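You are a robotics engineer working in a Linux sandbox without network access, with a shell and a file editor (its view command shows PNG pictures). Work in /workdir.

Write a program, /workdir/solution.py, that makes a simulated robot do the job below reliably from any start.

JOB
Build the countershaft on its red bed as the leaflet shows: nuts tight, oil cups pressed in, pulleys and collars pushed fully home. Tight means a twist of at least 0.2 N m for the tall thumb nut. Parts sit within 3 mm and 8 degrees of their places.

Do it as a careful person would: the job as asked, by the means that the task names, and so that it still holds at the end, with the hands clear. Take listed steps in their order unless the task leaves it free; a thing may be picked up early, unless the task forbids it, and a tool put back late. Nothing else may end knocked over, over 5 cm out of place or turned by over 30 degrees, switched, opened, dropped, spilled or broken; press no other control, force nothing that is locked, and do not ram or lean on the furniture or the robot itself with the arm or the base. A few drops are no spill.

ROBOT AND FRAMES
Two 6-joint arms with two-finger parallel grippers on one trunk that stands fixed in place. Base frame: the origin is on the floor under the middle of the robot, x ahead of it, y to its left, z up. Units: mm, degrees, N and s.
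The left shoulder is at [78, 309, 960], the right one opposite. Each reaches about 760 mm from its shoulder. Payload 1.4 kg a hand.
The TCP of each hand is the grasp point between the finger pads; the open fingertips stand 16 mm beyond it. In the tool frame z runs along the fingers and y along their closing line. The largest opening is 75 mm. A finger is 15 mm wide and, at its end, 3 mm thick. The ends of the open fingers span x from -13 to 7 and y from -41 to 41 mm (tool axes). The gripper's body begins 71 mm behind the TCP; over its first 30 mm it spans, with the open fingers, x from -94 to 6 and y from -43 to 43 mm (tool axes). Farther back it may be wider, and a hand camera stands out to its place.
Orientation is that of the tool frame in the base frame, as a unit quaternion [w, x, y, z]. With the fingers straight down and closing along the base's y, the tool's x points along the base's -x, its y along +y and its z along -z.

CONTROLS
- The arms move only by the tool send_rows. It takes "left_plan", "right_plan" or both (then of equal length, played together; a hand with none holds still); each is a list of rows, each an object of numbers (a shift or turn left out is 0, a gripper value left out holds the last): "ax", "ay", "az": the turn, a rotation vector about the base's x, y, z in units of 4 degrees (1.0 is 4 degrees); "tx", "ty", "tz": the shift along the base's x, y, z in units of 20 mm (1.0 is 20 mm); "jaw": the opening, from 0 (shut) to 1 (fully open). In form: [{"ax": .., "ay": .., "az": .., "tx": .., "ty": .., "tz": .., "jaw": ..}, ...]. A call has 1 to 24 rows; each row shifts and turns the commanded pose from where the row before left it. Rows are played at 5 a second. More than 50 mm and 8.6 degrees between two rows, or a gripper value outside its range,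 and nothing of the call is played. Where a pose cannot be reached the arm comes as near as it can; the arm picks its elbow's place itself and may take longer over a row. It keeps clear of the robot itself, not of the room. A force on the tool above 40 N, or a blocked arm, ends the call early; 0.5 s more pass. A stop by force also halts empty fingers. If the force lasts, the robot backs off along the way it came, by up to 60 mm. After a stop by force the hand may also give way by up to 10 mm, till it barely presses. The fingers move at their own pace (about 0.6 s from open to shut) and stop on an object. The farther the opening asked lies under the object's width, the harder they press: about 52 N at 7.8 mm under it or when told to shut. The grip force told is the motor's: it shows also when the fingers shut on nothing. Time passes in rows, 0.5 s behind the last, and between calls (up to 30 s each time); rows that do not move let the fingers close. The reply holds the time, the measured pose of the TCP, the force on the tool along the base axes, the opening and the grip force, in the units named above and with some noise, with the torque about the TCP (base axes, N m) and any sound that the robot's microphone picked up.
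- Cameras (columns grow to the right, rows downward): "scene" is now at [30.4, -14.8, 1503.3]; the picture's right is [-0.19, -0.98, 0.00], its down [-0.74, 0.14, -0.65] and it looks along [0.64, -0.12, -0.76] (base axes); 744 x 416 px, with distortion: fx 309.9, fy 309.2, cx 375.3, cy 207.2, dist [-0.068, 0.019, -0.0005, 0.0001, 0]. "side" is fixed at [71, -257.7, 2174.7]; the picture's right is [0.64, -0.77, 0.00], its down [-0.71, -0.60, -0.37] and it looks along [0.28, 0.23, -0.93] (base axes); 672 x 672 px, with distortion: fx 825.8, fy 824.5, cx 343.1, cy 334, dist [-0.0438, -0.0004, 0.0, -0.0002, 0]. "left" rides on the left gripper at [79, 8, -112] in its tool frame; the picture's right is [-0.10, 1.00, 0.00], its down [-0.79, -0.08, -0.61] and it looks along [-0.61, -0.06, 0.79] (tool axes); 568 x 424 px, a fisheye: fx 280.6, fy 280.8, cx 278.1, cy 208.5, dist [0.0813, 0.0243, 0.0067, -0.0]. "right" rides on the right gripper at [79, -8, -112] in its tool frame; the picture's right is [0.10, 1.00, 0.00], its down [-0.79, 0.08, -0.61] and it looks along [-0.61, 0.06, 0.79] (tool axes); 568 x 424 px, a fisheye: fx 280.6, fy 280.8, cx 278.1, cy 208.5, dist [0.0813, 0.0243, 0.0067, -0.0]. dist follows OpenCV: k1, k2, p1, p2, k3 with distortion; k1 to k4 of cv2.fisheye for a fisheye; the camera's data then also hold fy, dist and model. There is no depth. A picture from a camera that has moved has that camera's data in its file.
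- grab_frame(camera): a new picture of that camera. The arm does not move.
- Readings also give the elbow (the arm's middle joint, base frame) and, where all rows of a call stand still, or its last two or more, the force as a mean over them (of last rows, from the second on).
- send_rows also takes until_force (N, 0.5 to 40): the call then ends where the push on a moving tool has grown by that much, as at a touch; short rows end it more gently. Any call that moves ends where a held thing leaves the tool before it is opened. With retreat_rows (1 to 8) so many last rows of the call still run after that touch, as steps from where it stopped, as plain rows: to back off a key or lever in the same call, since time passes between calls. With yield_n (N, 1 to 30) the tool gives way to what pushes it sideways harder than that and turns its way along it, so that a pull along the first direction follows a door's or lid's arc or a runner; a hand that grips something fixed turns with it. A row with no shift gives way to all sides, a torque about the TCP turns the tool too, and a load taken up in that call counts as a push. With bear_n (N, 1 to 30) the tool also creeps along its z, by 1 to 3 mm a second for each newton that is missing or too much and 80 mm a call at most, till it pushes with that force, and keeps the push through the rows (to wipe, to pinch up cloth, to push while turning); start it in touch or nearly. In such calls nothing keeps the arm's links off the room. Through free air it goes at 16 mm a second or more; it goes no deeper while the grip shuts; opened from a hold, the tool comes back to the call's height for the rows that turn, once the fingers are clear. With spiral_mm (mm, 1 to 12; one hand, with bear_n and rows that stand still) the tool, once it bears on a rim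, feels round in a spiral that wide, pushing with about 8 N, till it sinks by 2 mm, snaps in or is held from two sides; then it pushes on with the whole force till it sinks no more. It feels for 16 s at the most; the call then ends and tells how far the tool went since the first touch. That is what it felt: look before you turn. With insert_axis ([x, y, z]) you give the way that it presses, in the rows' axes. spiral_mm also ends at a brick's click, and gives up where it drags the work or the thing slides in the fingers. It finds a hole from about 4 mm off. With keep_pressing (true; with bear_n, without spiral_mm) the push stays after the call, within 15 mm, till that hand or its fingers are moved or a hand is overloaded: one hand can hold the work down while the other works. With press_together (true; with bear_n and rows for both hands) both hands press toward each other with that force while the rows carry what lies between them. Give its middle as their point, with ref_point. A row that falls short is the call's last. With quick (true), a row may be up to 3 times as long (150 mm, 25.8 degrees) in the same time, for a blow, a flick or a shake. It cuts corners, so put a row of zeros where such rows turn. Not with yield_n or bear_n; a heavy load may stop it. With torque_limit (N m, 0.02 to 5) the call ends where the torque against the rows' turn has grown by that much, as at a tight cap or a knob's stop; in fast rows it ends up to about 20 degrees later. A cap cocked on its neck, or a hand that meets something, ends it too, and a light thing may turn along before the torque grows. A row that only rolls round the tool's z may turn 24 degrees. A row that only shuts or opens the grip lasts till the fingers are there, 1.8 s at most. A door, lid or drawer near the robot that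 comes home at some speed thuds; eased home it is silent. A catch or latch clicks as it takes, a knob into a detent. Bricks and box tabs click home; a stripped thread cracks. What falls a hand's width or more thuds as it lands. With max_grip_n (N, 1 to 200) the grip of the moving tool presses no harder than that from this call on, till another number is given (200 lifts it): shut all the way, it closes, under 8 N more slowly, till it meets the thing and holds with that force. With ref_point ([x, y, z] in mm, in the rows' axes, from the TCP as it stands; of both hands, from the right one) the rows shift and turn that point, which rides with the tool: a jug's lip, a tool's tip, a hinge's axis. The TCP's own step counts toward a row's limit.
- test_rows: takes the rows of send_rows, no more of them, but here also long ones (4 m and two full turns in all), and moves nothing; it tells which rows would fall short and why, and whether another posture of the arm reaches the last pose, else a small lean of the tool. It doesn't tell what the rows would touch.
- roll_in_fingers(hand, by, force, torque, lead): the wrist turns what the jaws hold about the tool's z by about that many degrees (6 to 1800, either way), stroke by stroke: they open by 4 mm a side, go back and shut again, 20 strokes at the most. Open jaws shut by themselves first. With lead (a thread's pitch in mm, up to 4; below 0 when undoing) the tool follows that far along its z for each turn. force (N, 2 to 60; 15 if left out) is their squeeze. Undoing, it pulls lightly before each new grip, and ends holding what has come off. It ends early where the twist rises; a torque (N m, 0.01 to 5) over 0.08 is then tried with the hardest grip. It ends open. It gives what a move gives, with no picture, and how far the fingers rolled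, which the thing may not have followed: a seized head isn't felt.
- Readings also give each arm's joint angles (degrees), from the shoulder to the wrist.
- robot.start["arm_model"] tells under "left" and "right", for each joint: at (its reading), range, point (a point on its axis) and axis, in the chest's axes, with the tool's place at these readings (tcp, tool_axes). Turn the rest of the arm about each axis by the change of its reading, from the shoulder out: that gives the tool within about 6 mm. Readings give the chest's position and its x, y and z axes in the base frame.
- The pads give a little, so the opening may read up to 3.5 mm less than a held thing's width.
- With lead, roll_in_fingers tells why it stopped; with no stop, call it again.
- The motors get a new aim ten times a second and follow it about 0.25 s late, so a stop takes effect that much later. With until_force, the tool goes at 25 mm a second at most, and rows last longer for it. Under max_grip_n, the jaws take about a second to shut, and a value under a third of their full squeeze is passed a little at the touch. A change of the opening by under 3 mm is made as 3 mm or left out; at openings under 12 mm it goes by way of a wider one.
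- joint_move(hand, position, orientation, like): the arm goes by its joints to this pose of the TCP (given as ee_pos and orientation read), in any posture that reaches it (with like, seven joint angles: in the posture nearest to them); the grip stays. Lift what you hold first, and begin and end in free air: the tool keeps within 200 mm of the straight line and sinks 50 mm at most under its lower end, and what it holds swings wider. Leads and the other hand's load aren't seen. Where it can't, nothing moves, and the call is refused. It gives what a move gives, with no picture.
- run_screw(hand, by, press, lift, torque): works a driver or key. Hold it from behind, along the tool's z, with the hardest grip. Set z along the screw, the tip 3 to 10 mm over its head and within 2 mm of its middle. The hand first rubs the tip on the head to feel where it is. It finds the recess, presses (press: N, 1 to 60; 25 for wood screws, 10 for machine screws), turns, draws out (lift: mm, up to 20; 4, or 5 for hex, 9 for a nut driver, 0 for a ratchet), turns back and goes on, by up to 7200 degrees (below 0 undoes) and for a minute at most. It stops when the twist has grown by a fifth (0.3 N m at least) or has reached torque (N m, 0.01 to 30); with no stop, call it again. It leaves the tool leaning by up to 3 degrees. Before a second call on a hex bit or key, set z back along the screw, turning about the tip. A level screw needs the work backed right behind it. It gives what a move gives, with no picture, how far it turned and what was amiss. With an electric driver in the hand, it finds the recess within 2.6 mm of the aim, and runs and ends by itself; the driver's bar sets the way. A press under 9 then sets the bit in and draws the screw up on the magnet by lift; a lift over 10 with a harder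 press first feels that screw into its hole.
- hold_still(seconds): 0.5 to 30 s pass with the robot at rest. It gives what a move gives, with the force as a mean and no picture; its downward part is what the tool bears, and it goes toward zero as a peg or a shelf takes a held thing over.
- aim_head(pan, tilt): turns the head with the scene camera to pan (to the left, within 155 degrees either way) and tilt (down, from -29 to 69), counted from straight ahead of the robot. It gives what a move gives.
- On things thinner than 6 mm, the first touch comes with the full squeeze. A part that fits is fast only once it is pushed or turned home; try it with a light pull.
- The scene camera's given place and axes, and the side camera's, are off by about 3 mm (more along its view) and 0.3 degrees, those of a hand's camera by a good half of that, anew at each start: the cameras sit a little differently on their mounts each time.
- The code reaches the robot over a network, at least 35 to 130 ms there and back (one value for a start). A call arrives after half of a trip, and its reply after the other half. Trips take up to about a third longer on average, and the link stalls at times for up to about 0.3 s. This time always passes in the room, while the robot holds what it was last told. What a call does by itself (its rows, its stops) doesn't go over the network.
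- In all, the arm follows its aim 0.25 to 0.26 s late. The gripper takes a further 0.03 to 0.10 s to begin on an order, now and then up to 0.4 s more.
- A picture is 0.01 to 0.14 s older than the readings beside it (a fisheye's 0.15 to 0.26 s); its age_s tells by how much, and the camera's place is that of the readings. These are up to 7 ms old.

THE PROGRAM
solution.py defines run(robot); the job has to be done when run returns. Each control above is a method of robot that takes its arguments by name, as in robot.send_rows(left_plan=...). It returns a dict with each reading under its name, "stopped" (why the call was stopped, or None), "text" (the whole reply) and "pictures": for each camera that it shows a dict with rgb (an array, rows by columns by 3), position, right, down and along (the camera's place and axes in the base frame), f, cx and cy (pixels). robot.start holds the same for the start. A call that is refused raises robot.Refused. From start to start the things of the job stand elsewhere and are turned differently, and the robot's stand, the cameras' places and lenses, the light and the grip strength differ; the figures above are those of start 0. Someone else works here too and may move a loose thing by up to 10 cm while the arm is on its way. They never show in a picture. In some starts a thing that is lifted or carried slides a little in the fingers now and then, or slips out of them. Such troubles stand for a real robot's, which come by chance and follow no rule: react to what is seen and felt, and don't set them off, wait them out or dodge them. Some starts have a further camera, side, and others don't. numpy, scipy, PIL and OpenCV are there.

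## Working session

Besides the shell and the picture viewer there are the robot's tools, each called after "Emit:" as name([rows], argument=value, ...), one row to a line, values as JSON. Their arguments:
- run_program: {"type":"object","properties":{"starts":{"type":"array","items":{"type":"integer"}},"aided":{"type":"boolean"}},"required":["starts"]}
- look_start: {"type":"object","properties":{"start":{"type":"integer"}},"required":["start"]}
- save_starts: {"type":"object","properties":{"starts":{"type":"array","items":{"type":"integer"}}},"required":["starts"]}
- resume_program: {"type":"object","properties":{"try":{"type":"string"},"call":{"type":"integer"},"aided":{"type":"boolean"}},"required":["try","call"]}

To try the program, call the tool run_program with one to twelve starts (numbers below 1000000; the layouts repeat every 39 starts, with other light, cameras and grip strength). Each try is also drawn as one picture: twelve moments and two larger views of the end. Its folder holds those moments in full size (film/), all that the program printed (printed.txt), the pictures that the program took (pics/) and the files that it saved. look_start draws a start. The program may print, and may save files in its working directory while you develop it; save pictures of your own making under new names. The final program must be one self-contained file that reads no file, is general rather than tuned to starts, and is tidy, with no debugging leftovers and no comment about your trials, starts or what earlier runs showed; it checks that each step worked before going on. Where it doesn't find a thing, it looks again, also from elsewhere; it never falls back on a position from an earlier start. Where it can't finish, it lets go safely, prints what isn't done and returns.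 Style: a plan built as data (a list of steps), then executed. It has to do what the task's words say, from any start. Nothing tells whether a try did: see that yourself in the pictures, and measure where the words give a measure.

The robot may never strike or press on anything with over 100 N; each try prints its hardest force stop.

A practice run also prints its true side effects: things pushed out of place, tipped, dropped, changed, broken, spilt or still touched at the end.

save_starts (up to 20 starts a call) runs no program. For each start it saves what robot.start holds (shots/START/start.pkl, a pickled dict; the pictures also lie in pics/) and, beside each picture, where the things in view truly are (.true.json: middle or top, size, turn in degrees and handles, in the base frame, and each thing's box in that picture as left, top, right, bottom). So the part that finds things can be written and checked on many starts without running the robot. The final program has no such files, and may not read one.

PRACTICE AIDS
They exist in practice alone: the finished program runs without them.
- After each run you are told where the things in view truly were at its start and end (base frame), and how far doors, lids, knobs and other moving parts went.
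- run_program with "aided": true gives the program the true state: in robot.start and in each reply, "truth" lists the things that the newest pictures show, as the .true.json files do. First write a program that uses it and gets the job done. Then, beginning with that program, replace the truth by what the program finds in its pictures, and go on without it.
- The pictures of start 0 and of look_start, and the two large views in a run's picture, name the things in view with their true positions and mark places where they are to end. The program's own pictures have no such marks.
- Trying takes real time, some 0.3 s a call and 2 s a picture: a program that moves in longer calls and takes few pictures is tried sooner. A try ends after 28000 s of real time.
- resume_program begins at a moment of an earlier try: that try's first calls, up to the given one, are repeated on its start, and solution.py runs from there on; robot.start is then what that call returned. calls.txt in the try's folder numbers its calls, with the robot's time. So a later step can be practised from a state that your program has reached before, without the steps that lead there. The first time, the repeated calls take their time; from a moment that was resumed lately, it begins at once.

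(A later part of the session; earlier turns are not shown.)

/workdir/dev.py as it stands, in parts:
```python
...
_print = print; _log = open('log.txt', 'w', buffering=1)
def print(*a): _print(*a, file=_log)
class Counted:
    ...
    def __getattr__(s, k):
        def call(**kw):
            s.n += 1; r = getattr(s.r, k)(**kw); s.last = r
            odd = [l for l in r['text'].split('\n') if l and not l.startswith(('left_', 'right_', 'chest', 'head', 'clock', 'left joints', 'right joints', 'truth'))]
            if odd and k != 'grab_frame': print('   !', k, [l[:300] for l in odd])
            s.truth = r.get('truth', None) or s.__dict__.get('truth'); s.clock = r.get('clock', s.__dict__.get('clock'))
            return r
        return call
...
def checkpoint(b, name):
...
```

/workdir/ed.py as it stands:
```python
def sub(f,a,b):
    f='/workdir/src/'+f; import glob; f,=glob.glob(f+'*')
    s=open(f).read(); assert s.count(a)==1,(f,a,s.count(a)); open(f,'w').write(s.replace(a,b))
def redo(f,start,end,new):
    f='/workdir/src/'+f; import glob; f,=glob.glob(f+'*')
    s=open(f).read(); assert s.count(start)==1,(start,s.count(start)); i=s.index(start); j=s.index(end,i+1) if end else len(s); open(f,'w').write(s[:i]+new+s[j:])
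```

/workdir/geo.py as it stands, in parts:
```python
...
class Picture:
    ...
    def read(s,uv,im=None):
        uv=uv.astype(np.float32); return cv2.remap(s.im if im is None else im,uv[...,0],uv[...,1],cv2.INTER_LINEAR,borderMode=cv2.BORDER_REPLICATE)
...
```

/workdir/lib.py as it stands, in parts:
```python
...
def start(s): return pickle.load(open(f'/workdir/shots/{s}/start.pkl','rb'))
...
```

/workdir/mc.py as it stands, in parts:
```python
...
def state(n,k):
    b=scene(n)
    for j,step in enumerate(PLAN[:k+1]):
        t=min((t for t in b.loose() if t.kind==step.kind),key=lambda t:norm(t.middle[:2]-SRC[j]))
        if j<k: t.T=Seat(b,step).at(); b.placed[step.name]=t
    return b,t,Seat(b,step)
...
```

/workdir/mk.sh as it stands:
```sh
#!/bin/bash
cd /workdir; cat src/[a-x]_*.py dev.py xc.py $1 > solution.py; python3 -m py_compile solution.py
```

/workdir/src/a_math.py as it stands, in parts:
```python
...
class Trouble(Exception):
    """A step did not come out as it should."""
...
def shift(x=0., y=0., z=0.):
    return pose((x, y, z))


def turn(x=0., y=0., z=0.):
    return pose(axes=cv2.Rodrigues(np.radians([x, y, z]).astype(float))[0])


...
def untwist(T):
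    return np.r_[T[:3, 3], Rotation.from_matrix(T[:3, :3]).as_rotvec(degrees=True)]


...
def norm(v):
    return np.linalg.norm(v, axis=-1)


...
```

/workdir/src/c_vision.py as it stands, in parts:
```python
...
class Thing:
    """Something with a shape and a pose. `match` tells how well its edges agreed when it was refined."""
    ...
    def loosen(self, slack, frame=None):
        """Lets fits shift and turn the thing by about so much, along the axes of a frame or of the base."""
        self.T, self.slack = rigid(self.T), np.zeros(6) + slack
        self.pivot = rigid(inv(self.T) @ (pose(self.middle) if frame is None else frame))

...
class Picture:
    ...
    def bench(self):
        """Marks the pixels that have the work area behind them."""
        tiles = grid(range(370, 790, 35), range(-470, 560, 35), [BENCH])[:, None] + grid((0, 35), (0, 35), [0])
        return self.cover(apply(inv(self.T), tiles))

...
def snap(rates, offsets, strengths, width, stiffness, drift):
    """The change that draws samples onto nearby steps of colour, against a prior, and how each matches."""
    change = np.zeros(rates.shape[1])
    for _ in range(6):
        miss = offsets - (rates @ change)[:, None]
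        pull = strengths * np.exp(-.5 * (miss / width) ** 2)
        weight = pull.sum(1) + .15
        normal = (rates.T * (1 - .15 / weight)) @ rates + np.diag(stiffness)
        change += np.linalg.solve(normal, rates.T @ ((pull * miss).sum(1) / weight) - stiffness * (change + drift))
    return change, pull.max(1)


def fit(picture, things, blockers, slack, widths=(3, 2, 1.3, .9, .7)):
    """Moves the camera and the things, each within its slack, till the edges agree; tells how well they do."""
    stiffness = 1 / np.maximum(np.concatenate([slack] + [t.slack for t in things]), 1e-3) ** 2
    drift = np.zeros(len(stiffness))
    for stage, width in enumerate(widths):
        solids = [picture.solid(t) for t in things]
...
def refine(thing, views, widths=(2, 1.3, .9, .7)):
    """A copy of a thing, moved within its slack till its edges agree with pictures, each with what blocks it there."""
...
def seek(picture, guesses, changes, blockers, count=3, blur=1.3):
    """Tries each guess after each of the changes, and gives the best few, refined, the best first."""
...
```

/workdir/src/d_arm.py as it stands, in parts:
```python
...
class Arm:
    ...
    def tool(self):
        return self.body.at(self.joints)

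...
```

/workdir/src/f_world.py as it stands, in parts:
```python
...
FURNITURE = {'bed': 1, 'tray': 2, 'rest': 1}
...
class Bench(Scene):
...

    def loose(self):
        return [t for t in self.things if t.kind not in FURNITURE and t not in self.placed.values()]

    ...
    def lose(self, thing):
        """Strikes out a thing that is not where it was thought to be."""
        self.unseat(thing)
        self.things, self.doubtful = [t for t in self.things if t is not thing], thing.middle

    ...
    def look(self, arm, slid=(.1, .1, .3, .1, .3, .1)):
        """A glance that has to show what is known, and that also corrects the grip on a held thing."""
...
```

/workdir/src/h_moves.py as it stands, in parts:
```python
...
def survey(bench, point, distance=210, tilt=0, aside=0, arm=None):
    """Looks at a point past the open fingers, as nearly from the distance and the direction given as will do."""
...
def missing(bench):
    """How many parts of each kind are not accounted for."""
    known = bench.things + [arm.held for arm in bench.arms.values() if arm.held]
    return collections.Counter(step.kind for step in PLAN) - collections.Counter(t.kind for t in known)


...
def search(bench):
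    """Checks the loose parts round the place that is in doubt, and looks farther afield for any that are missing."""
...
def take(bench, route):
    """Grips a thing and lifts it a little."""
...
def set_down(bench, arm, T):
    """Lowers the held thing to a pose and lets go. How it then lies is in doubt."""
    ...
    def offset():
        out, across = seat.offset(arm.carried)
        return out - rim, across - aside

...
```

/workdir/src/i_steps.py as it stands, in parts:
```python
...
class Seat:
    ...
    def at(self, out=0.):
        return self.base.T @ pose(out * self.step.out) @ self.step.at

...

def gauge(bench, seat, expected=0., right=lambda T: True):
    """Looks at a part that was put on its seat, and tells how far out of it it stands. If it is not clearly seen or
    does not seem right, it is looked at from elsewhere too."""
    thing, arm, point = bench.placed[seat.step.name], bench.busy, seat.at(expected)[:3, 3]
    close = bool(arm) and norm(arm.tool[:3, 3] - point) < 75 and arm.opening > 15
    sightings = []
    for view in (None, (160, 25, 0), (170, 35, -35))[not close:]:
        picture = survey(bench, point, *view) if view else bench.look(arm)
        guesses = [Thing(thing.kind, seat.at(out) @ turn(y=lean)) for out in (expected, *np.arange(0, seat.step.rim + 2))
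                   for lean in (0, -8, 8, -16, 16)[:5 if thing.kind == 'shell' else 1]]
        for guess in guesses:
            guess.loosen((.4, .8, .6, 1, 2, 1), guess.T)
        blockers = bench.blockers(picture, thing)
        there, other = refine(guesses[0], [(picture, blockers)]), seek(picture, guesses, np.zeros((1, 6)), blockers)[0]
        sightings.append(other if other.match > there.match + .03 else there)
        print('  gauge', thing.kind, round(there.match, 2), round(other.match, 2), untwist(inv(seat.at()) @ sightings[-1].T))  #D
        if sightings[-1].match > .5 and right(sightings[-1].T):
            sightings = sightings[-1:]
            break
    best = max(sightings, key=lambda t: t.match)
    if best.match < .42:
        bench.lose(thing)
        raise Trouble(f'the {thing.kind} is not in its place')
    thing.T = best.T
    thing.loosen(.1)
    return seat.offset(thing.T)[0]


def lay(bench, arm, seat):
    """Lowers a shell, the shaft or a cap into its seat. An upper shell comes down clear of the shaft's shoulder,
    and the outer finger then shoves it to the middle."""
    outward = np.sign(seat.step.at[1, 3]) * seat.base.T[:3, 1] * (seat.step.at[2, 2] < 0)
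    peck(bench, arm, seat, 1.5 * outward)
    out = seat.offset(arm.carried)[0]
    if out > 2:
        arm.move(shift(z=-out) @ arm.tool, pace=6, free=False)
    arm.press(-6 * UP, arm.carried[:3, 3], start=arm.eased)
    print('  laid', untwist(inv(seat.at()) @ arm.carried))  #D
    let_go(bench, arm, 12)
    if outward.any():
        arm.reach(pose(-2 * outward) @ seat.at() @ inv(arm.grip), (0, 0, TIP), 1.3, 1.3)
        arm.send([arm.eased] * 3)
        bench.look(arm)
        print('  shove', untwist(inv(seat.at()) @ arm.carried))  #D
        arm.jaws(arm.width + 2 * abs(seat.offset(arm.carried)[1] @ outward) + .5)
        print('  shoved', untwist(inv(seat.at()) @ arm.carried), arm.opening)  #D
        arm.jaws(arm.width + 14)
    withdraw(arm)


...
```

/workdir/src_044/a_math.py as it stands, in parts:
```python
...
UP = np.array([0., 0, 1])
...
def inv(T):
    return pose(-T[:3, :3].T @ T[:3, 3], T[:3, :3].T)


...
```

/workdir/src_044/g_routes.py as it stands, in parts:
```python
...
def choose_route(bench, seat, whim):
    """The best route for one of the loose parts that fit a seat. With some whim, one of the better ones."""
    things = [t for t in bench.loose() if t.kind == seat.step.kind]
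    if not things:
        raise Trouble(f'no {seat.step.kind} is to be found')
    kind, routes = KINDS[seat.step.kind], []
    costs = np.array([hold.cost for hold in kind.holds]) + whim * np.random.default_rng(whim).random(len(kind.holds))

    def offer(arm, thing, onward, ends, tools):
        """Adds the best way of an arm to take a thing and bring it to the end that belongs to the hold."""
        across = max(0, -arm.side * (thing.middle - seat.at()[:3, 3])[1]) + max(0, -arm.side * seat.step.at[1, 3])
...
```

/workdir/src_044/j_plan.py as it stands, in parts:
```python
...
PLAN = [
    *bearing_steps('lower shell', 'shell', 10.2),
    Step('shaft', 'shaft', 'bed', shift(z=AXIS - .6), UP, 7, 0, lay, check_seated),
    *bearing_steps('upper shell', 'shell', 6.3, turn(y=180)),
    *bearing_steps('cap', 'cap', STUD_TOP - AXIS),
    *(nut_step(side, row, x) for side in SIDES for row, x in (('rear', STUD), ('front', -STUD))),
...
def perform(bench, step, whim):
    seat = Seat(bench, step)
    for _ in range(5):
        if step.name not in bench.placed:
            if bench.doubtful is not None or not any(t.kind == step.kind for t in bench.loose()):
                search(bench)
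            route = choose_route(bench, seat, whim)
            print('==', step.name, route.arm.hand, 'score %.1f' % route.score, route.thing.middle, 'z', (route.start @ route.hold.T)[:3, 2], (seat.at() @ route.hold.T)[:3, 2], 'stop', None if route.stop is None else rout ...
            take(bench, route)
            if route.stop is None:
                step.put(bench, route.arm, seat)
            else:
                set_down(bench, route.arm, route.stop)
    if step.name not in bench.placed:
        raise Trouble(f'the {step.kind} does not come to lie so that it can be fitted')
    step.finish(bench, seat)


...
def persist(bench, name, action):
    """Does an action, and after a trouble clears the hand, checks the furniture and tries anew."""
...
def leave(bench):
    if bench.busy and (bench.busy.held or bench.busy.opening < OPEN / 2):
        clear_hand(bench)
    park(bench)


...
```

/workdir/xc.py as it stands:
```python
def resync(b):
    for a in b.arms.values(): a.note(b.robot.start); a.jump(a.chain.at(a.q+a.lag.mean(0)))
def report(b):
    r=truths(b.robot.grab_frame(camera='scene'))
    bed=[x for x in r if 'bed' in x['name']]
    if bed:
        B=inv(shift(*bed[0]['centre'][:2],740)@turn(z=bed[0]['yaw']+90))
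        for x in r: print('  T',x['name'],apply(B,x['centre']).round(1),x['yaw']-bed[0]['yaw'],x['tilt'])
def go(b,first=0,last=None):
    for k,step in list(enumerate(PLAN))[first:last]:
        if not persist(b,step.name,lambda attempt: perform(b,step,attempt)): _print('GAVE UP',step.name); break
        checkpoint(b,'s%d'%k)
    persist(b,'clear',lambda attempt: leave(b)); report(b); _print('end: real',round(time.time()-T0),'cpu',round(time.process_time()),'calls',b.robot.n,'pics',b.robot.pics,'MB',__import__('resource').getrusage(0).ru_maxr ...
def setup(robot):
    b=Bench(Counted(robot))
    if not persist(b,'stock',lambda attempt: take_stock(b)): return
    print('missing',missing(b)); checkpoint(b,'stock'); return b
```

```bash
cd /workdir && cat > e1.py <<'E'
from ed import *
redo('i','def gauge(','def lay(','''def sight(bench, seat, thing, expected=0., right=lambda T: True):
    """The best fit for a part on the way into its seat. If it is not clearly seen or does not seem right, it is
    looked at from elsewhere too."""
    arm, point = bench.busy, seat.at(expected)[:3, 3]
    close = bool(arm) and norm(arm.tool[:3, 3] - point) < 75 and arm.opening > 15
    sightings = []
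    for view in (None, (160, 25, 0), (170, 35, -35))[not close:]:
        picture = survey(bench, point, *view) if view else bench.look(arm)
        guesses = [Thing(thing.kind, seat.at(out) @ turn(y=lean)) for out in (expected, *np.arange(0, seat.step.rim + 2))
                   for lean in (0, -8, 8, -16, 16)[:5 if thing.kind == 'shell' else 1]]
        for guess in guesses:
            guess.loosen((.4, .8, .6, 1, 2, 1), guess.T)
        blockers = bench.blockers(picture, thing)
        there, other = refine(guesses[0], [(picture, blockers)]), seek(picture, guesses, np.zeros((1, 6)), blockers)[0]
        sightings.append(other if other.match > there.match + .03 else there)
        print('  gauge', thing.kind, round(there.match, 2), round(other.match, 2), untwist(inv(seat.at()) @ sightings[-1].T))  #D
        if sightings[-1].match > .5 and right(sightings[-1].T):
            return sightings[-1]
    return max(sightings, key=lambda t: t.match)


def gauge(bench, seat, expected=0., right=lambda T: True):
    """Looks at a part that was put on its seat, and tells how far out of it it stands."""
    thing = bench.placed[seat.step.name]
    best = sight(bench, seat, thing, expected, right)
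    if best.match < .42:
        bench.lose(thing)
        raise Trouble(f'the {thing.kind} is not in its place')
    thing.T = best.T
    thing.loosen(.1)
    return seat.offset(thing.T)[0]


def recover(bench, seat):
    """Looks for what is missing or in doubt. A part that got lost near its seat may have stayed on it."""
    kind = seat.step.kind
    if missing(bench)[kind] and (bench.doubtful is None or norm(bench.doubtful - seat.at()[:3, 3]) < 70):
        thing = sight(bench, seat, Thing(kind, seat.at()))
        if thing.match > .55:
            thing.loosen(.1)
            bench.things.append(thing)
            bench.placed[seat.step.name] = thing
    search(bench)


''')
sub('j','''    for _ in range(5):
        if step.name not in bench.placed:
            if bench.doubtful is not None or not any(t.kind == step.kind for t in bench.loose()):
                search(bench)
            route = choose_route(bench, seat, whim)
            print('==', step.name, route.arm.hand, 'score %.1f' % route.score, route.thing.middle, 'z', (route.start @ route.hold.T)[:3, 2], (seat.at() @ route.hold.T)[:3, 2], 'stop', None if route.stop is None else route.stop[:3, 3], 'c', bench.robot.n, 't', bench.robot.clock)  #D
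            take(bench, route)
            if route.stop is None:
                step.put(bench, route.arm, seat)
            else:
                set_down(bench, route.arm, route.stop)
    if step.name not in bench.placed:
        raise Trouble(f'the {step.kind} does not come to lie so that it can be fitted')
    step.finish(bench, seat)
''','''    for _ in range(6):
        if step.name not in bench.placed and (bench.doubtful is not None or not bench.loose(step.kind)):
            recover(bench, seat)
        if step.name in bench.placed:
            return step.finish(bench, seat)
        route = choose_route(bench, seat, whim)
        print('==', step.name, route.arm.hand, 'score %.1f' % route.score, route.thing.middle, 'z', (route.start @ route.hold.T)[:3, 2], (seat.at() @ route.hold.T)[:3, 2], 'stop', None if route.stop is None else route.stop[:3, 3], 'c', bench.robot.n, 't', bench.robot.clock)  #D
        take(bench, route)
        if route.stop is None:
            step.put(bench, route.arm, seat)
        else:
            set_down(bench, route.arm, route.stop)
    raise Trouble(f'the {step.kind} does not come to lie so that it can be fitted')
''')
sub('f','''    def loose(self):
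        return [t for t in self.things if t.kind not in FURNITURE and t not in self.placed.values()]''','''    def loose(self, kind=None):
        return [t for t in self.things if t.kind not in FURNITURE and t not in self.placed.values() and kind in (None, t.kind)]''')
sub('g','things = [t for t in bench.loose() if t.kind == seat.step.kind]','things = bench.loose(seat.step.kind)')
E
python3 e1.py; cat > x21.py <<'E'
# full plan with provoked drops (development only)
DROPS = 4
_travel = travel
def run(robot):
    b = setup(robot)
    rng = np.random.default_rng(int(abs(robot.start['left_ee_pos'][0]) * 10 + abs(robot.start['right_ee_pos'][1]) * 1000))
    chosen = set(rng.choice([k for k in range(18)], DROPS, replace=False).tolist()); _print('drops', sorted(chosen)); state = dict(armed=False)
    class R(Counted):
        def send_rows(s, **kw):
            (key, rows), = kw.items(); arm = b.arms[key[:-5]]
            way = np.cumsum([20 * np.hypot(r['tx'], r['ty']) for r in rows])
            if state['armed'] and arm.held and way[-1] > 60:
                state['armed'] = False; k = int(np.searchsorted(way, way[-1] * rng.uniform(.25, 1)))
                rows = [dict(r) for r in rows] + [{}] * 0
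                while len(rows) < k + 6: rows.append({'tx': 0.})
                rows[k]['jaw'] = min(1, (arm.opening + 14) / 75); rows[k + 2]['jaw'] = 0.
                print('DROP', arm.held.kind, k, len(rows)); kw = {key: rows[:24]}
            return Counted.__getattr__(s, 'send_rows')(**kw)
    b.robot.__class__ = R
    for k, step in enumerate(PLAN):
        state['armed'] = k in chosen
        if not persist(b, step.name, lambda attempt: perform(b, step, attempt)):
            _print('GAVE UP', step.name)
            if k < 7: break
            persist(b, 'clear', lambda attempt: leave(b))
            for kind in missing(b).elements(): b.things.append(Thing(kind, shift(2000, 0, 0))); b.placed['x%d' % len(b.things)] = b.things[-1]
            if k > 12: break
        checkpoint(b, 's%d' % k)
    go(b, 0, 0)
TRIES = 5
E
./mk.sh x21.py; export OMP_NUM_THREADS=1; python3 plancheck.py 18 | tr '|' '\n' | tail -6
```

```text
 oil r -7 t50/50 pk-4.5 
 spa l -5 t0/50 pk-3.7 
 vee l -6 t15/55 pk-4.0 
 fla r -4 t5/34 pk0.0 
 col l -6 t30/50 pk-4.4 
 col r -5 t20/40 pk0.0
```

```bash
cd /workdir && python3 - <<'E'
s=open('x21.py').read()
a=s.index("                rows = [dict(r) for r in rows]"); b=s.index("            return Counted.__getattr__")
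s=s[:a]+'''                rows = [dict(r) for r in rows[:k + 2]]
                while len(rows) < k + 5: rows.append({'tx': 0.})
                rows[k]['jaw'] = min(1, (arm.opening + 14) / 75); rows[k + 2]['jaw'] = 0.
                reply = Counted.__getattr__(s, 'send_rows')(**{key: rows[:24]})
                return dict(reply, stopped='DROPPED')
'''+s[b:]
open('x21.py','w').write(s)
E
./mk.sh x21.py
```

```text
(no output)
```

Emit:
run_program(starts=[3,6,8,40,9,10,12,13], aided=true)

```text
start 3: the program ran to its end; ended at 656 s after 315 calls; force stops 0; side effects: none; picture: runs/045_start3/film.png
truly, at the start (base frame, mm): countershaft bed middle [610.0, 10.0, 786.0], turned -85.0 degrees; bearing shell middle [465.0, 212.0, 765.0], turned -90.0 degrees; bearing shell middle [530.0, 212.0, 761.0], turned -90.0 degrees; bearing cap middle [615.0, 212.0, 765.0], turned -90.0 degrees; bearing shell middle [465.0, -152.0, 765.0], turned -90.0 degrees; bearing shell middle [530.0, -152.0, 761.0], turned -90.0 degrees; bearing cap middle [615.0, -152.0, 765.0], turned -90.0 degrees; stepped countershaft middle [480.0, 30.0, 774.0], turned -90.0 degrees; brass spacer ring middle [465.0, 348.0, 765.0], turned -90.0 degrees; vee pulley middle [551.0, 348.0, 781.0], turned -90.0 degrees; black stop collar middle [636.0, 348.0, 767.0], turned -90.0 degrees; flanged belt pulley middle [499.0, -288.0, 779.0], turned -90.0 degrees; black stop collar middle [600.0, -288.0, 767.0], turned -90.0 degrees; tall thumb nut middle [465.0, 280.0, 766.0], turned -90.0 degrees; tall thumb nut middle [530.0, 280.0, 766.0], turned -90.0 degrees; oil cup middle [615.0, 280.0, 769.0], turned -90.0 degrees
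truly, at the end (base frame, mm): countershaft bed middle [610.0, 10.0, 786.0], turned -85.0 degrees; bearing shell middle [614.0, -45.0, 797.0], turned 95.0 degrees; bearing shell middle [530.0, 212.0, 761.0], turned -90.0 degrees; bearing cap middle [615.0, 212.0, 765.0], turned -90.0 degrees; bearing shell middle [606.0, 65.0, 797.0], turned -85.0 degrees; bearing shell middle [530.0, -152.0, 761.0], turned -90.0 degrees; bearing cap middle [615.0, -152.0, 765.0], turned -90.0 degrees; stepped countershaft middle [455.0, 1.0, 752.0], turned -66.0 degrees; brass spacer ring middle [465.0, 348.0, 765.0], turned -90.0 degrees; vee pulley middle [551.0, 348.0, 781.0], turned -90.0 degrees; black stop collar middle [636.0, 348.0, 767.0], turned -90.0 degrees; flanged belt pulley middle [499.0, -288.0, 779.0], turned -90.0 degrees; black stop collar middle [600.0, -288.0, 767.0], turned -90.0 degrees; tall thumb nut middle [465.0, 280.0, 766.0], turned -90.0 degrees; tall thumb nut middle [530.0, 280.0, 766.0], turned -90.0 degrees; oil cup middle [615.0, 280.0, 769.0], turned -90.0 degrees
drops [0, 2, 9, 17]
TROUBLE left lower shell c 42 look 16 DROPPED
TROUBLE right lower shell c 133 look 38 the shell has shifted too far in the fingers
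TROUBLE right lower shell c 165 look 45 the shell has shifted too far in the fingers
TROUBLE right lower shell c 187 look 48 the shell is no longer where it was
TROUBLE shaft c 239 look 61 DROPPED
TROUBLE shaft c 265 look 69 the shaft is no longer where it was
TROUBLE shaft c 284 look 75 the shaft is no longer where it was
TROUBLE shaft c 298 look 78 the shaft is no longer where it was
TROUBLE shaft c 311 look 81 the shaft is no longer where it was
GAVE UP shaft
end: real 862 cpu 145 calls 315 pics 81 MB 470

start 6: the program ran to its end; ended at 985 s after 525 calls; force stops 0; side effects: none; picture: runs/045_start6/film.png
truly, at the start (base frame, mm): countershaft bed middle [634.0, 42.0, 786.0], turned -85.0 degrees; bearing shell middle [465.0, 212.0, 765.0], turned -90.0 degrees; bearing shell middle [530.0, 212.0, 761.0], turned -90.0 degrees; bearing cap middle [615.0, 212.0, 765.0], turned -90.0 degrees; bearing shell middle [465.0, -152.0, 765.0], turned -90.0 degrees; bearing shell middle [530.0, -152.0, 761.0], turned -90.0 degrees; bearing cap middle [615.0, -152.0, 765.0], turned -90.0 degrees; stepped countershaft middle [491.0, 34.0, 774.0], turned -91.0 degrees; brass spacer ring middle [465.0, 348.0, 765.0], turned -90.0 degrees; vee pulley middle [551.0, 348.0, 781.0], turned -90.0 degrees; black stop collar middle [636.0, 348.0, 767.0], turned -90.0 degrees; flanged belt pulley middle [499.0, -288.0, 779.0], turned -90.0 degrees; black stop collar middle [600.0, -288.0, 767.0], turned -90.0 degrees; tall thumb nut middle [465.0, 280.0, 766.0], turned -90.0 degrees; tall thumb nut middle [530.0, 280.0, 766.0], turned -90.0 degrees; oil cup middle [615.0, 280.0, 769.0], turned -90.0 degrees
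truly, at the end (base frame, mm): countershaft bed middle [634.0, 42.0, 786.0], turned -85.0 degrees; bearing shell middle [630.0, 98.0, 797.0], turned -85.0 degrees; bearing shell middle [629.0, 97.0, 814.0], turned -85.0 degrees; bearing cap middle [615.0, 212.0, 765.0], turned -90.0 degrees; bearing shell middle [639.0, -24.0, 815.0], turned 97.0 degrees; bearing shell middle [641.0, -12.0, 797.0], turned -85.0 degrees; bearing cap middle [615.0, -152.0, 765.0], turned -90.0 degrees; stepped countershaft middle [634.0, 42.0, 805.0], turned -85.0 degrees; brass spacer ring middle [465.0, 348.0, 765.0], turned -90.0 degrees; vee pulley middle [551.0, 348.0, 781.0], turned -90.0 degrees; black stop collar middle [636.0, 348.0, 767.0], turned -90.0 degrees; flanged belt pulley middle [499.0, -288.0, 779.0], turned -90.0 degrees; black stop collar middle [600.0, -288.0, 767.0], turned -90.0 degrees; tall thumb nut middle [465.0, 280.0, 766.0], turned -90.0 degrees; tall thumb nut middle [530.0, 280.0, 766.0], turned -90.0 degrees; oil cup middle [615.0, 280.0, 769.0], turned -90.0 degrees
drops [1, 4, 9, 12]
TROUBLE right lower shell c 73 look 23 DROPPED
TROUBLE right upper shell c 206 look 59 DROPPED
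TROUBLE right upper shell c 280 look 86 no shell is to be found
TROUBLE right upper shell c 361 look 113 no shell is to be found
TROUBLE right upper shell c 442 look 140 no shell is to be found
TROUBLE right upper shell c 523 look 167 no shell is to be found
GAVE UP right upper shell
end: real 1103 cpu 176 calls 525 pics 167 MB 485

start 8: the program ran to its end; ended at 2772 s after 1395 calls; force stops 0; side effects: none; picture: runs/045_start8/film.png
truly, at the start (base frame, mm): countershaft bed middle [620.0, 14.0, 786.0], turned -91.0 degrees; bearing shell middle [465.0, 212.0, 765.0], turned -90.0 degrees; bearing shell middle [530.0, 212.0, 761.0], turned -90.0 degrees; bearing cap middle [615.0, 212.0, 765.0], turned -90.0 degrees; bearing shell middle [465.0, -152.0, 765.0], turned -90.0 degrees; bearing shell middle [530.0, -152.0, 761.0], turned -90.0 degrees; bearing cap middle [615.0, -152.0, 765.0], turned -90.0 degrees; stepped countershaft middle [480.0, 30.0, 774.0], turned -90.0 degrees; brass spacer ring middle [465.0, 348.0, 765.0], turned -90.0 degrees; vee pulley middle [551.0, 348.0, 781.0], turned -90.0 degrees; black stop collar middle [636.0, 348.0, 767.0], turned -90.0 degrees; flanged belt pulley middle [499.0, -288.0, 779.0], turned -90.0 degrees; black stop collar middle [600.0, -288.0, 767.0], turned -90.0 degrees; tall thumb nut middle [465.0, 280.0, 766.0], turned -90.0 degrees; tall thumb nut middle [530.0, 280.0, 766.0], turned -90.0 degrees; oil cup middle [615.0, 280.0, 769.0], turned -90.0 degrees
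truly, at the end (base frame, mm): countershaft bed middle [620.0, 14.0, 786.0], turned -91.0 degrees; bearing shell middle [623.0, 69.0, 797.0], turned -91.0 degrees; bearing shell middle [620.0, 69.0, 814.0], turned -91.0 degrees; bearing cap middle [619.0, -41.0, 819.0], turned -92.0 degrees; bearing shell middle [620.0, -40.0, 797.0], turned -91.0 degrees; bearing shell middle [618.0, -40.0, 814.0], turned -91.0 degrees; bearing cap middle [622.0, 70.0, 819.0], turned -92.0 degrees; stepped countershaft middle [620.0, 14.0, 805.0], turned -91.0 degrees; brass spacer ring middle [622.0, 93.0, 805.0], turned 89.0 degrees; vee pulley middle [623.0, 108.0, 805.0], turned -91.0 degrees; black stop collar middle [623.0, 124.0, 805.0], turned -91.0 degrees; flanged belt pulley middle [618.0, -73.0, 805.0], turned -91.0 degrees; black stop collar middle [618.0, -94.0, 805.0], turned -91.0 degrees; tall thumb nut middle [652.0, 68.0, 832.0], turned -109.0 degrees; tall thumb nut middle [592.0, 70.0, 832.0], turned -111.0 degrees; oil cup middle [631.0, 171.0, 754.0], turned 114.0 degrees
drops [5, 9, 11, 13]
TROUBLE left cap c 227 look 54 DROPPED
TROUBLE right cap c 333 look 78 the cap is no longer where it was
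TROUBLE right rear nut c 706 look 120 DROPPED
TROUBLE left oil cup c 1076 look 157 DROPPED
TROUBLE right oil cup c 1134 look 169 no hand can take the oil cup to its place
TROUBLE right oil cup c 1139 look 169 no hand can take the oil cup to its place
TROUBLE right oil cup c 1141 look 169 no hand can take the oil cup to its place
TROUBLE right oil cup c 1143 look 169 no hand can take the oil cup to its place
TROUBLE right oil cup c 1145 look 169 no hand can take the oil cup to its place
GAVE UP right oil cup
TROUBLE left spacer c 1171 look 173 DROPPED
end: real 4614 cpu 329 calls 1395 pics 225 MB 470

start 40: the program ran to its end; ended at 3426 s after 1695 calls; force stops 0; side effects: none; picture: runs/045_start40/film.png
truly, at the start (base frame, mm): countershaft bed middle [637.0, 26.0, 786.0], turned -69.0 degrees; bearing shell middle [465.0, 212.0, 765.0], turned -90.0 degrees; bearing shell middle [530.0, 212.0, 761.0], turned -90.0 degrees; bearing cap middle [615.0, 212.0, 765.0], turned -90.0 degrees; bearing shell middle [465.0, -152.0, 765.0], turned -90.0 degrees; bearing shell middle [530.0, -152.0, 761.0], turned -90.0 degrees; bearing cap middle [615.0, -152.0, 765.0], turned -90.0 degrees; stepped countershaft middle [488.0, 32.0, 774.0], turned -97.0 degrees; brass spacer ring middle [465.0, 348.0, 765.0], turned -90.0 degrees; vee pulley middle [551.0, 348.0, 781.0], turned -90.0 degrees; black stop collar middle [636.0, 348.0, 767.0], turned -90.0 degrees; flanged belt pulley middle [499.0, -288.0, 779.0], turned -90.0 degrees; black stop collar middle [600.0, -288.0, 767.0], turned -90.0 degrees; tall thumb nut middle [465.0, 280.0, 766.0], turned -90.0 degrees; tall thumb nut middle [530.0, 280.0, 766.0], turned -90.0 degrees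; oil cup middle [615.0, 280.0, 769.0], turned -90.0 degrees
truly, at the end (base frame, mm): countershaft bed middle [637.0, 26.0, 786.0], turned -69.0 degrees; bearing shell middle [616.0, 76.0, 797.0], turned -69.0 degrees; bearing shell middle [618.0, 77.0, 814.0], turned -69.0 degrees; bearing cap middle [617.0, 77.0, 819.0], turned -69.0 degrees; bearing shell middle [656.0, -26.0, 797.0], turned -69.0 degrees; bearing shell middle [658.0, -25.0, 814.0], turned -68.0 degrees; bearing cap middle [657.0, -26.0, 819.0], turned -69.0 degrees; stepped countershaft middle [637.0, 25.0, 805.0], turned -69.0 degrees; brass spacer ring middle [609.0, 98.0, 805.0], turned -69.0 degrees; vee pulley middle [604.0, 112.0, 805.0], turned -69.0 degrees; black stop collar middle [1075.0, 291.0, 755.0], turned -132.0 degrees; flanged belt pulley middle [669.0, -57.0, 805.0], turned -69.0 degrees; black stop collar middle [598.0, 127.0, 805.0], turned -69.0 degrees; tall thumb nut middle [645.0, 88.0, 832.0], turned -102.0 degrees; tall thumb nut middle [629.0, -36.0, 832.0], turned 119.0 degrees; oil cup middle [617.0, 77.0, 841.0], turned -91.0 degrees
drops [4, 7, 12, 16]
TROUBLE right upper shell c 159 look 45 DROPPED
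TROUBLE left rear nut c 271 look 73 DROPPED
TROUBLE right oil cup c 1047 look 160 DROPPED
TROUBLE right oil cup c 1061 look 164 no hand can take the oil cup to its place
TROUBLE right oil cup c 1066 look 164 no hand can take the oil cup to its place
TROUBLE right oil cup c 1068 look 164 no hand can take the oil cup to its place
TROUBLE right oil cup c 1070 look 164 no hand can take the oil cup to its place
GAVE UP right oil cup
TROUBLE left collar c 1214 look 199 DROPPED
TROUBLE right collar c 1396 look 263 no collar is to be found
TROUBLE right collar c 1469 look 290 no collar is to be found
TROUBLE right collar c 1542 look 317 no collar is to be found
TROUBLE right collar c 1619 look 346 no collar is to be found
TROUBLE right collar c 1693 look 373 no collar is to be found
GAVE UP right collar
end: real 5211 cpu 494 calls 1695 pics 373 MB 477

start 9: the program ran to its end; ended at 234 s after 129 calls; force stops 0; side effects: none; picture: runs/045_start9/film.png
truly, at the start (base frame, mm): countershaft bed middle [624.0, 5.0, 786.0], turned -91.0 degrees; bearing shell middle [465.0, 212.0, 765.0], turned -90.0 degrees; bearing shell middle [530.0, 212.0, 761.0], turned -90.0 degrees; bearing cap middle [615.0, 212.0, 765.0], turned -90.0 degrees; bearing shell middle [465.0, -152.0, 765.0], turned -90.0 degrees; bearing shell middle [530.0, -152.0, 761.0], turned -90.0 degrees; bearing cap middle [615.0, -152.0, 765.0], turned -90.0 degrees; stepped countershaft middle [484.0, 26.0, 774.0], turned -82.0 degrees; brass spacer ring middle [465.0, 348.0, 765.0], turned -90.0 degrees; vee pulley middle [551.0, 348.0, 781.0], turned -90.0 degrees; black stop collar middle [636.0, 348.0, 767.0], turned -90.0 degrees; flanged belt pulley middle [499.0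, -288.0, 779.0], turned -90.0 degrees; black stop collar middle [600.0, -288.0, 767.0], turned -90.0 degrees; tall thumb nut middle [465.0, 280.0, 766.0], turned -90.0 degrees; tall thumb nut middle [530.0, 280.0, 766.0], turned -90.0 degrees; oil cup middle [615.0, 280.0, 769.0], turned -90.0 degrees
truly, at the end (base frame, mm): countershaft bed middle [624.0, 5.0, 786.0], turned -91.0 degrees; bearing shell middle [621.0, 60.0, 799.0], turned -91.0 degrees; bearing shell middle [530.0, 212.0, 761.0], turned -90.0 degrees; bearing cap middle [615.0, 212.0, 765.0], turned -90.0 degrees; bearing shell middle [620.0, -50.0, 798.0], turned -91.0 degrees; bearing shell middle [530.0, -152.0, 761.0], turned -90.0 degrees; bearing cap middle [615.0, -152.0, 765.0], turned -90.0 degrees; stepped countershaft middle [626.0, 8.0, 809.0], turned -92.0 degrees; brass spacer ring middle [465.0, 348.0, 765.0], turned -90.0 degrees; vee pulley middle [551.0, 348.0, 781.0], turned -90.0 degrees; black stop collar middle [636.0, 348.0, 767.0], turned -90.0 degrees; flanged belt pulley middle [499.0, -288.0, 779.0], turned -90.0 degrees; black stop collar middle [600.0, -288.0, 767.0], turned -90.0 degrees; tall thumb nut middle [465.0, 280.0, 766.0], turned -90.0 degrees; tall thumb nut middle [530.0, 280.0, 766.0], turned -90.0 degrees; oil cup middle [615.0, 280.0, 769.0], turned -90.0 degrees
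drops [2, 7, 9, 17]
TROUBLE shaft c 99 look 31 DROPPED
TROUBLE shaft c 119 look 36 no hand can take the shaft to its place
TROUBLE shaft c 124 look 36 no hand can take the shaft to its place
TROUBLE shaft c 126 look 36 no hand can take the shaft to its place
TROUBLE shaft c 128 look 36 no hand can take the shaft to its place
GAVE UP shaft
end: real 417 cpu 70 calls 129 pics 36 MB 486

start 10: the program ran to its end; ended at 2810 s after 1507 calls; force stops 0; side effects: none; picture: runs/045_start10/film.png
truly, at the start (base frame, mm): countershaft bed middle [631.0, 16.0, 786.0], turned -90.0 degrees; bearing shell middle [465.0, 212.0, 765.0], turned -90.0 degrees; bearing shell middle [530.0, 212.0, 761.0], turned -90.0 degrees; bearing cap middle [615.0, 212.0, 765.0], turned -90.0 degrees; bearing shell middle [465.0, -152.0, 765.0], turned -90.0 degrees; bearing shell middle [530.0, -152.0, 761.0], turned -90.0 degrees; bearing cap middle [615.0, -152.0, 765.0], turned -90.0 degrees; stepped countershaft middle [494.0, 35.0, 774.0], turned -96.0 degrees; brass spacer ring middle [465.0, 348.0, 765.0], turned -90.0 degrees; vee pulley middle [551.0, 348.0, 781.0], turned -90.0 degrees; black stop collar middle [636.0, 348.0, 767.0], turned -90.0 degrees; flanged belt pulley middle [499.0, -288.0, 779.0], turned -90.0 degrees; black stop collar middle [600.0, -288.0, 767.0], turned -90.0 degrees; tall thumb nut middle [465.0, 280.0, 766.0], turned -90.0 degrees; tall thumb nut middle [530.0, 280.0, 766.0], turned -90.0 degrees; oil cup middle [615.0, 280.0, 769.0], turned -90.0 degrees
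truly, at the end (base frame, mm): countershaft bed middle [633.0, 17.0, 786.0], turned -92.0 degrees; bearing shell middle [633.0, -38.0, 797.0], turned 88.0 degrees; bearing shell middle [633.0, 72.0, 814.0], turned -92.0 degrees; bearing cap middle [632.0, -38.0, 819.0], turned 88.0 degrees; bearing shell middle [636.0, 72.0, 797.0], turned -92.0 degrees; bearing shell middle [630.0, -38.0, 814.0], turned -92.0 degrees; bearing cap middle [635.0, 72.0, 819.0], turned -92.0 degrees; stepped countershaft middle [633.0, 17.0, 805.0], turned -92.0 degrees; brass spacer ring middle [636.0, 96.0, 805.0], turned -92.0 degrees; vee pulley middle [636.0, 111.0, 805.0], turned -92.0 degrees; black stop collar middle [637.0, 127.0, 805.0], turned -92.0 degrees; flanged belt pulley middle [630.0, -70.0, 805.0], turned -92.0 degrees; black stop collar middle [629.0, -91.0, 805.0], turned -92.0 degrees; tall thumb nut middle [665.0, 71.0, 832.0], turned -110.0 degrees; tall thumb nut middle [605.0, 73.0, 832.0], turned -100.0 degrees; oil cup middle [635.0, 72.0, 841.0], turned -80.0 degrees
drops [0, 4, 5, 13]
TROUBLE left lower shell c 44 look 16 DROPPED
TROUBLE right upper shell c 227 look 60 DROPPED
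TROUBLE left cap c 310 look 82 DROPPED
TROUBLE left cap c 364 look 96 the cap has shifted too far in the fingers
TROUBLE right cap c 453 look 112 the cap is no longer where it was
TROUBLE left rear nut c 628 look 134 stopped in row 3 (left hand): the held thing left the tool; the commanded pose is now the 
TROUBLE left rear nut c 644 look 135 stopped in row 3 (left hand): the held thing left the tool; the commanded pose is now the 
TROUBLE left rear nut c 657 look 136 stopped in row 3 (left hand): the held thing left the tool; the commanded pose is now the 
TROUBLE left rear nut c 671 look 137 stopped in row 3 (left hand): the held thing left the tool; the commanded pose is now the 
TROUBLE left rear nut c 686 look 138 stopped in row 3 (left hand): the held thing left the tool; the commanded pose is now the 
GAVE UP left rear nut
TROUBLE left front nut c 844 look 152 stopped in row 3 (left hand): the held thing left the tool; the commanded pose is now the 
TROUBLE left front nut c 863 look 153 stopped in row 4 (left hand): the held thing left the tool; the commanded pose is now the 
TROUBLE left front nut c 876 look 154 stopped in row 4 (left hand): the held thing left the tool; the commanded pose is now the 
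TROUBLE left front nut c 896 look 155 stopped in row 4 (left hand): the held thing left the tool; the commanded pose is now the 
TROUBLE left front nut c 911 look 156 stopped in row 4 (left hand): the held thing left the tool; the commanded pose is now the 
GAVE UP left front nut
TROUBLE left spacer c 1297 look 204 DROPPED
end: real 4798 cpu 245 calls 1507 pics 256 MB 477

start 12: the program ran to its end; ended at 3108 s after 1900 calls; force stops 0; side effects: cs high1 on the floor; picture: runs/045_start12/film.png
truly, at the start (base frame, mm): countershaft bed middle [637.0, 33.0, 786.0], turned -94.0 degrees; bearing shell middle [465.0, 212.0, 765.0], turned -90.0 degrees; bearing shell middle [530.0, 212.0, 761.0], turned -90.0 degrees; bearing cap middle [615.0, 212.0, 765.0], turned -90.0 degrees; bearing shell middle [465.0, -152.0, 765.0], turned -90.0 degrees; bearing shell middle [530.0, -152.0, 761.0], turned -90.0 degrees; bearing cap middle [615.0, -152.0, 765.0], turned -90.0 degrees; stepped countershaft middle [454.0, 24.0, 774.0], turned -80.0 degrees; brass spacer ring middle [465.0, 348.0, 765.0], turned -90.0 degrees; vee pulley middle [551.0, 348.0, 781.0], turned -90.0 degrees; black stop collar middle [636.0, 348.0, 767.0], turned -90.0 degrees; flanged belt pulley middle [499.0, -288.0, 779.0], turned -90.0 degrees; black stop collar middle [600.0, -288.0, 767.0], turned -90.0 degrees; tall thumb nut middle [465.0, 280.0, 766.0], turned -90.0 degrees; tall thumb nut middle [530.0, 280.0, 766.0], turned -90.0 degrees; oil cup middle [615.0, 280.0, 769.0], turned -90.0 degrees
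truly, at the end (base frame, mm): 
drops [0, 1, 2, 10]
TROUBLE left lower shell c 44 look 16 DROPPED
TROUBLE right lower shell c 166 look 54 DROPPED
TROUBLE right lower shell c 626 look 235 the shell does not come to lie so that it can be fitted
TROUBLE right lower shell c 1099 look 415 the shell does not come to lie so that it can be fitted
TROUBLE right lower shell c 1413 look 534 stopped in row 6 (right hand): the held thing left the tool; the commanded pose is now the
TROUBLE right lower shell c 1897 look 714 the shell does not come to lie so that it can be fitted
GAVE UP right lower shell
end: real 3329 cpu 779 calls 1900 pics 714 MB 482

start 13: the program ran to its end; ended at 2712 s after 1368 calls; force stops 0; side effects: none; picture: runs/045_start13/film.png
truly, at the start (base frame, mm): countershaft bed middle [596.0, 41.0, 786.0], turned -91.0 degrees; bearing shell middle [465.0, 212.0, 765.0], turned -90.0 degrees; bearing shell middle [530.0, 212.0, 761.0], turned -90.0 degrees; bearing cap middle [615.0, 212.0, 765.0], turned -90.0 degrees; bearing shell middle [465.0, -152.0, 765.0], turned -90.0 degrees; bearing shell middle [530.0, -152.0, 761.0], turned -90.0 degrees; bearing cap middle [615.0, -152.0, 765.0], turned -90.0 degrees; stepped countershaft middle [476.0, 28.0, 774.0], turned -89.0 degrees; brass spacer ring middle [465.0, 348.0, 765.0], turned -90.0 degrees; vee pulley middle [551.0, 348.0, 781.0], turned -90.0 degrees; black stop collar middle [636.0, 348.0, 767.0], turned -90.0 degrees; flanged belt pulley middle [499.0, -288.0, 779.0], turned -90.0 degrees; black stop collar middle [600.0, -288.0, 767.0], turned -90.0 degrees; tall thumb nut middle [465.0, 280.0, 766.0], turned -90.0 degrees; tall thumb nut middle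 [530.0, 280.0, 766.0], turned -90.0 degrees; oil cup middle [615.0, 280.0, 769.0], turned -90.0 degrees
truly, at the end (base frame, mm): countershaft bed middle [595.0, 41.0, 786.0], turned -91.0 degrees; bearing shell middle [593.0, -13.0, 814.0], turned 89.0 degrees; bearing shell middle [595.0, 97.0, 814.0], turned -91.0 degrees; bearing cap middle [596.0, 96.0, 819.0], turned -91.0 degrees; bearing shell middle [597.0, 97.0, 797.0], turned -91.0 degrees; bearing shell middle [596.0, -13.0, 797.0], turned -91.0 degrees; bearing cap middle [594.0, -13.0, 819.0], turned -91.0 degrees; stepped countershaft middle [595.0, 42.0, 805.0], turned -91.0 degrees; brass spacer ring middle [597.0, 121.0, 805.0], turned -91.0 degrees; vee pulley middle [597.0, 136.0, 805.0], turned -91.0 degrees; black stop collar middle [597.0, 152.0, 805.0], turned -91.0 degrees; flanged belt pulley middle [594.0, -46.0, 805.0], turned -91.0 degrees; black stop collar middle [593.0, -67.0, 805.0], turned -91.0 degrees; tall thumb nut middle [626.0, 96.0, 832.0], turned -110.0 degrees; tall thumb nut middle [566.0, 97.0, 832.0], turned -111.0 degrees; oil cup middle [596.0, 96.0, 841.0], turned -90.0 degrees
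drops [0, 1, 10, 12]
TROUBLE left lower shell c 44 look 16 DROPPED
TROUBLE right lower shell c 104 look 31 DROPPED
TROUBLE left cap c 292 look 74 the cap is no longer where it was
TROUBLE right cap c 358 look 91 the cap is not seated
TROUBLE right front nut c 871 look 147 DROPPED
TROUBLE right oil cup c 1118 look 187 DROPPED
TROUBLE right oil cup c 1133 look 191 no hand can take the oil cup to its place
TROUBLE right oil cup c 1138 look 191 no hand can take the oil cup to its place
TROUBLE right oil cup c 1140 look 191 no hand can take the oil cup to its place
TROUBLE right oil cup c 1142 look 191 no hand can take the oil cup to its place
GAVE UP right oil cup
end: real 4623 cpu 400 calls 1368 pics 242 MB 460
```

```bash
cd /workdir; awk '/== left rear nut/,/t657/' runs/045_start10/log.txt | sed 's/ \+/ /g' | grep -v "furniture\|cand\|CHECK\|look" | cut -c1-130 | awk '/twist/{printf "%s%s%s %s;", $2,$3,$4,$5; next} /straddle/{printf "\n%s ", substr($0,1,index($0,"]")); next} {print}' | tail -42; grep "sweep" runs/045_start10/log.txt; awk '/== left front nut/,/t863/' runs/045_start10/log.txt | sed 's/ \+/ /g' | grep -v "furniture\|cand\|CHECK\|look" | cut -c1-130 | awk '/twist/{printf "%s%s%s %s;", $2,$3,$4,$5; next} /straddle/{printf "\n%s ", substr($0,1,index($0,"]")); next} {print}' | tail -12
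```

```text
 straddle [-0.31 0.65 -1.25] [0.03,-0.23,-0.01] 23.2; gauge nut 0.8 0.81 [-0.14 -0.05 5.46 0.3 -1.13 -0.13]

 straddle [ 1.15 -0.75 1.68] [0.16,-0.27,0.05] 23.2;
 straddle [-0.46 0.54 -0.75] [0.24,-0.25,0.03] 23.2;
 straddle [-0.8 -0.05 -2.39] [0.13,-0.46,-0.02] 23.2;
 straddle [-0.94 -0.21 -2.64] 
 straddle [ 1.22 0.85 -0.07] [0.23,-0.3,-0.01] 23.2;
 straddle [-0.12 0.17 1.09] [0.16,-0.2,-0.01] 23.2;
 straddle [-1.05 -1.69 -0.32] [0.13,-0.47,-0.01] 23.2; gauge nut 0.82 0.82 [-0.15 -0.09 3.64 0.24 -1.49 -0.08]

 straddle [-0.42 0.36 1.73] [0.14,-0.19,0.0] 23.2;
 straddle [-0.28 -0.49 -3.11] 
 straddle [1.14 0.62 2.16] [0.04,-0.22,0.01] 23.2;
 straddle [-0.2 -0.12 1.76] [0.07,-0.28,-0.02] 23.2;
 straddle [-0.1 0.2 -0.51] [0.12,-0.16,-0.02] 23.2;
 straddle [-0.19 -0.26 -1.03] [0.1,-0.42,0.01] 23.2;
 straddle [0.43 0.68 1.37] [0.01,-0.3,0.05] 23.2; gauge nut 0.82 0.82 [-0.19 0.01 1.64 0.3 -0.77 -0.11]

 straddle [-0.39 0.64 -1.04] [-0.01,-0.33,0.02] 23.4;
 straddle [ 0.45 -1.38 0.46] [0.08,-0.35,0.03] 23.2;
 straddle [-0.64 -0.31 -3.1 ] 
 straddle [-0.36 1.64 -0.9 ] [0.14,-0.37,0.02] 23.2;
 straddle [ 0.1 0.16 -0.28] [0.13,-0.43,-0.04] 23.2; gauge nut 0.81 0.81 [-0.2 0.18 0.58 0.93 -1.52 -0.03]

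 straddle [-1.54 0.6 -5.51] 
 straddle [0.38 0.75 0.7 ] [0.29,0.02,0.03] 23.2;[0.04,-0.05,0.02] 23.2;[-0.01,0.16,0.04] 23.2;[-0.2,0.15,0.04] 23.2;[-0.19,0.06,0.03] 23.2;[0.01,-0.25,0.05] 23.2; gauge nut 0.79 0.8 [-0.13 0.11 -0.02 0.03 0.11 -0.08]

 straddle [ 0.47 -1.48 3.57] 
 straddle [-0.04 -1.02 1.91] [0.1,0.06,0.03] 23.2;[0.11,0.11,0.01] 23.2;[-0.12,0.14,0.07] 23.2;[-0.03,0.1,0.13] 23.2;[0.06,0.09,0.3] 23.2;[0.25,-0.33,0.19] 23.6; gauge nut 0.79 0.79 [-0.2 0.12 -0.04 0.4 -0.66 -0.07]

 straddle [-0.4 -1.01 0.37] [0.04,0.0,0.35] 23.2;[0.19,0.03,0.21] 23.2; ! send_rows ['stopped in row 3 (left hand): the held thing left the tool; the commanded pose is now the measured one']
left rear nut: stopped in row 3 (left hand): the held thing left the tool; the commanded pose is now the measured one
 sweep left 62.0 24.0 -66.0
 gauge nut 0.78 0.78 [-0.17 -0.2 -0.12 -0.08 -0.06 -0.04]

 straddle [-1.25 -0.27 -0.49] [0.15,0.1,0.37] 23.2;[0.1,0.02,0.25] 23.2;[-0.03,-0.06,0.1] 23.2;[0.07,0.0,0.38] 22.8;[-0.06,0.03,0.17] 22.8; ! send_rows ['stopped in row 3 (left hand): the held thing left the tool; the commanded pose is now the measured one']
left rear nut: stopped in row 3 (left hand): the held thing left the tool; the commanded pose is now the measured one
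 sweep left 62.0 24.0 -66.0
 gauge nut 0.73 0.73 [-0.13 -0.17 -0. 0.18 -1.27 -0.09]

 straddle [0.14 0.31 2.41] [0.06,0.07,0.27] 23.2;[0.06,0.09,0.16] 23.2; ! send_rows ['stopped in row 3 (left hand): the held thing left the tool; the commanded pose is now the measured one']
left rear nut: stopped in row 3 (left hand): the held thing left the tool; the commanded pose is now the measured one
  sweep left 62.0 24.0 -66.0
  sweep left 62.0 24.0 -66.0
  sweep left 62.0 24.0 -66.0
  sweep left 62.0 24.0 -66.0
  sweep left 62.0 24.0 -66.0
  sweep left 53.0 36.0 -72.0
  sweep left 56.0 36.0 -78.0
  sweep left 56.0 36.0 -78.0
  sweep left 56.0 36.0 -78.0
  sweep left 53.0 36.0 -72.0
  sweep right 62.0 72.0 -24.0
  sweep right 53.0 84.0 -30.0
 straddle [-0.13 0.85 -1.86] [0.38,0.15,0.02] 23.4;[0.36,-0.11,0.01] 23.4;[0.16,0.11,0.04] 23.4;[-0.04,0.04,0.04] 23.2;[-0.08,0.04,0.13] 23.2;[0.05,0.07,0.2] 23.4;[0.04,-0.05,0.16] 23.2; gauge nut 0.71 0.71 [-0.18 0.07 -0.3 0.07 0.58 0.01]

 straddle [-0.39 -0.12 -0.76] [0.15,0.1,0.19] 23.2;[0.03,-0.02,0.14] 23.2;[-0.02,-0.05,0.11] 23.2;[-0.04,0.05,0.22] 22.8;[-0.04,-0.1,-0.08] 18.8; ! send_rows ['stopped in row 3 (left hand): the held thing left the tool; the commanded pose is now the measured one']
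left front nut: stopped in row 3 (left hand): the held thing left the tool; the commanded pose is now the measured one
 sweep left 56.0 36.0 -78.0
 gauge nut 0.72 0.73 [-0.13 0.08 -0.32 0.12 0.49 0.01]

 straddle [-0.02 -0.88 2.55] 
 straddle [-1.1 1.99 -7.24] 
 straddle [ 1.32 -0.83 4.89] 
 straddle [-0.65 -0.48 1.7 ] [-0.01,0.03,0.15] 23.2;[0.07,0.03,0.19] 23.0; ! send_rows ['stopped in row 4 (left hand): the held thing left the tool; the commanded pose is now the measured one']
left front nut: stopped in row 4 (left hand): the held thing left the tool; the commanded pose is now the measured one
```

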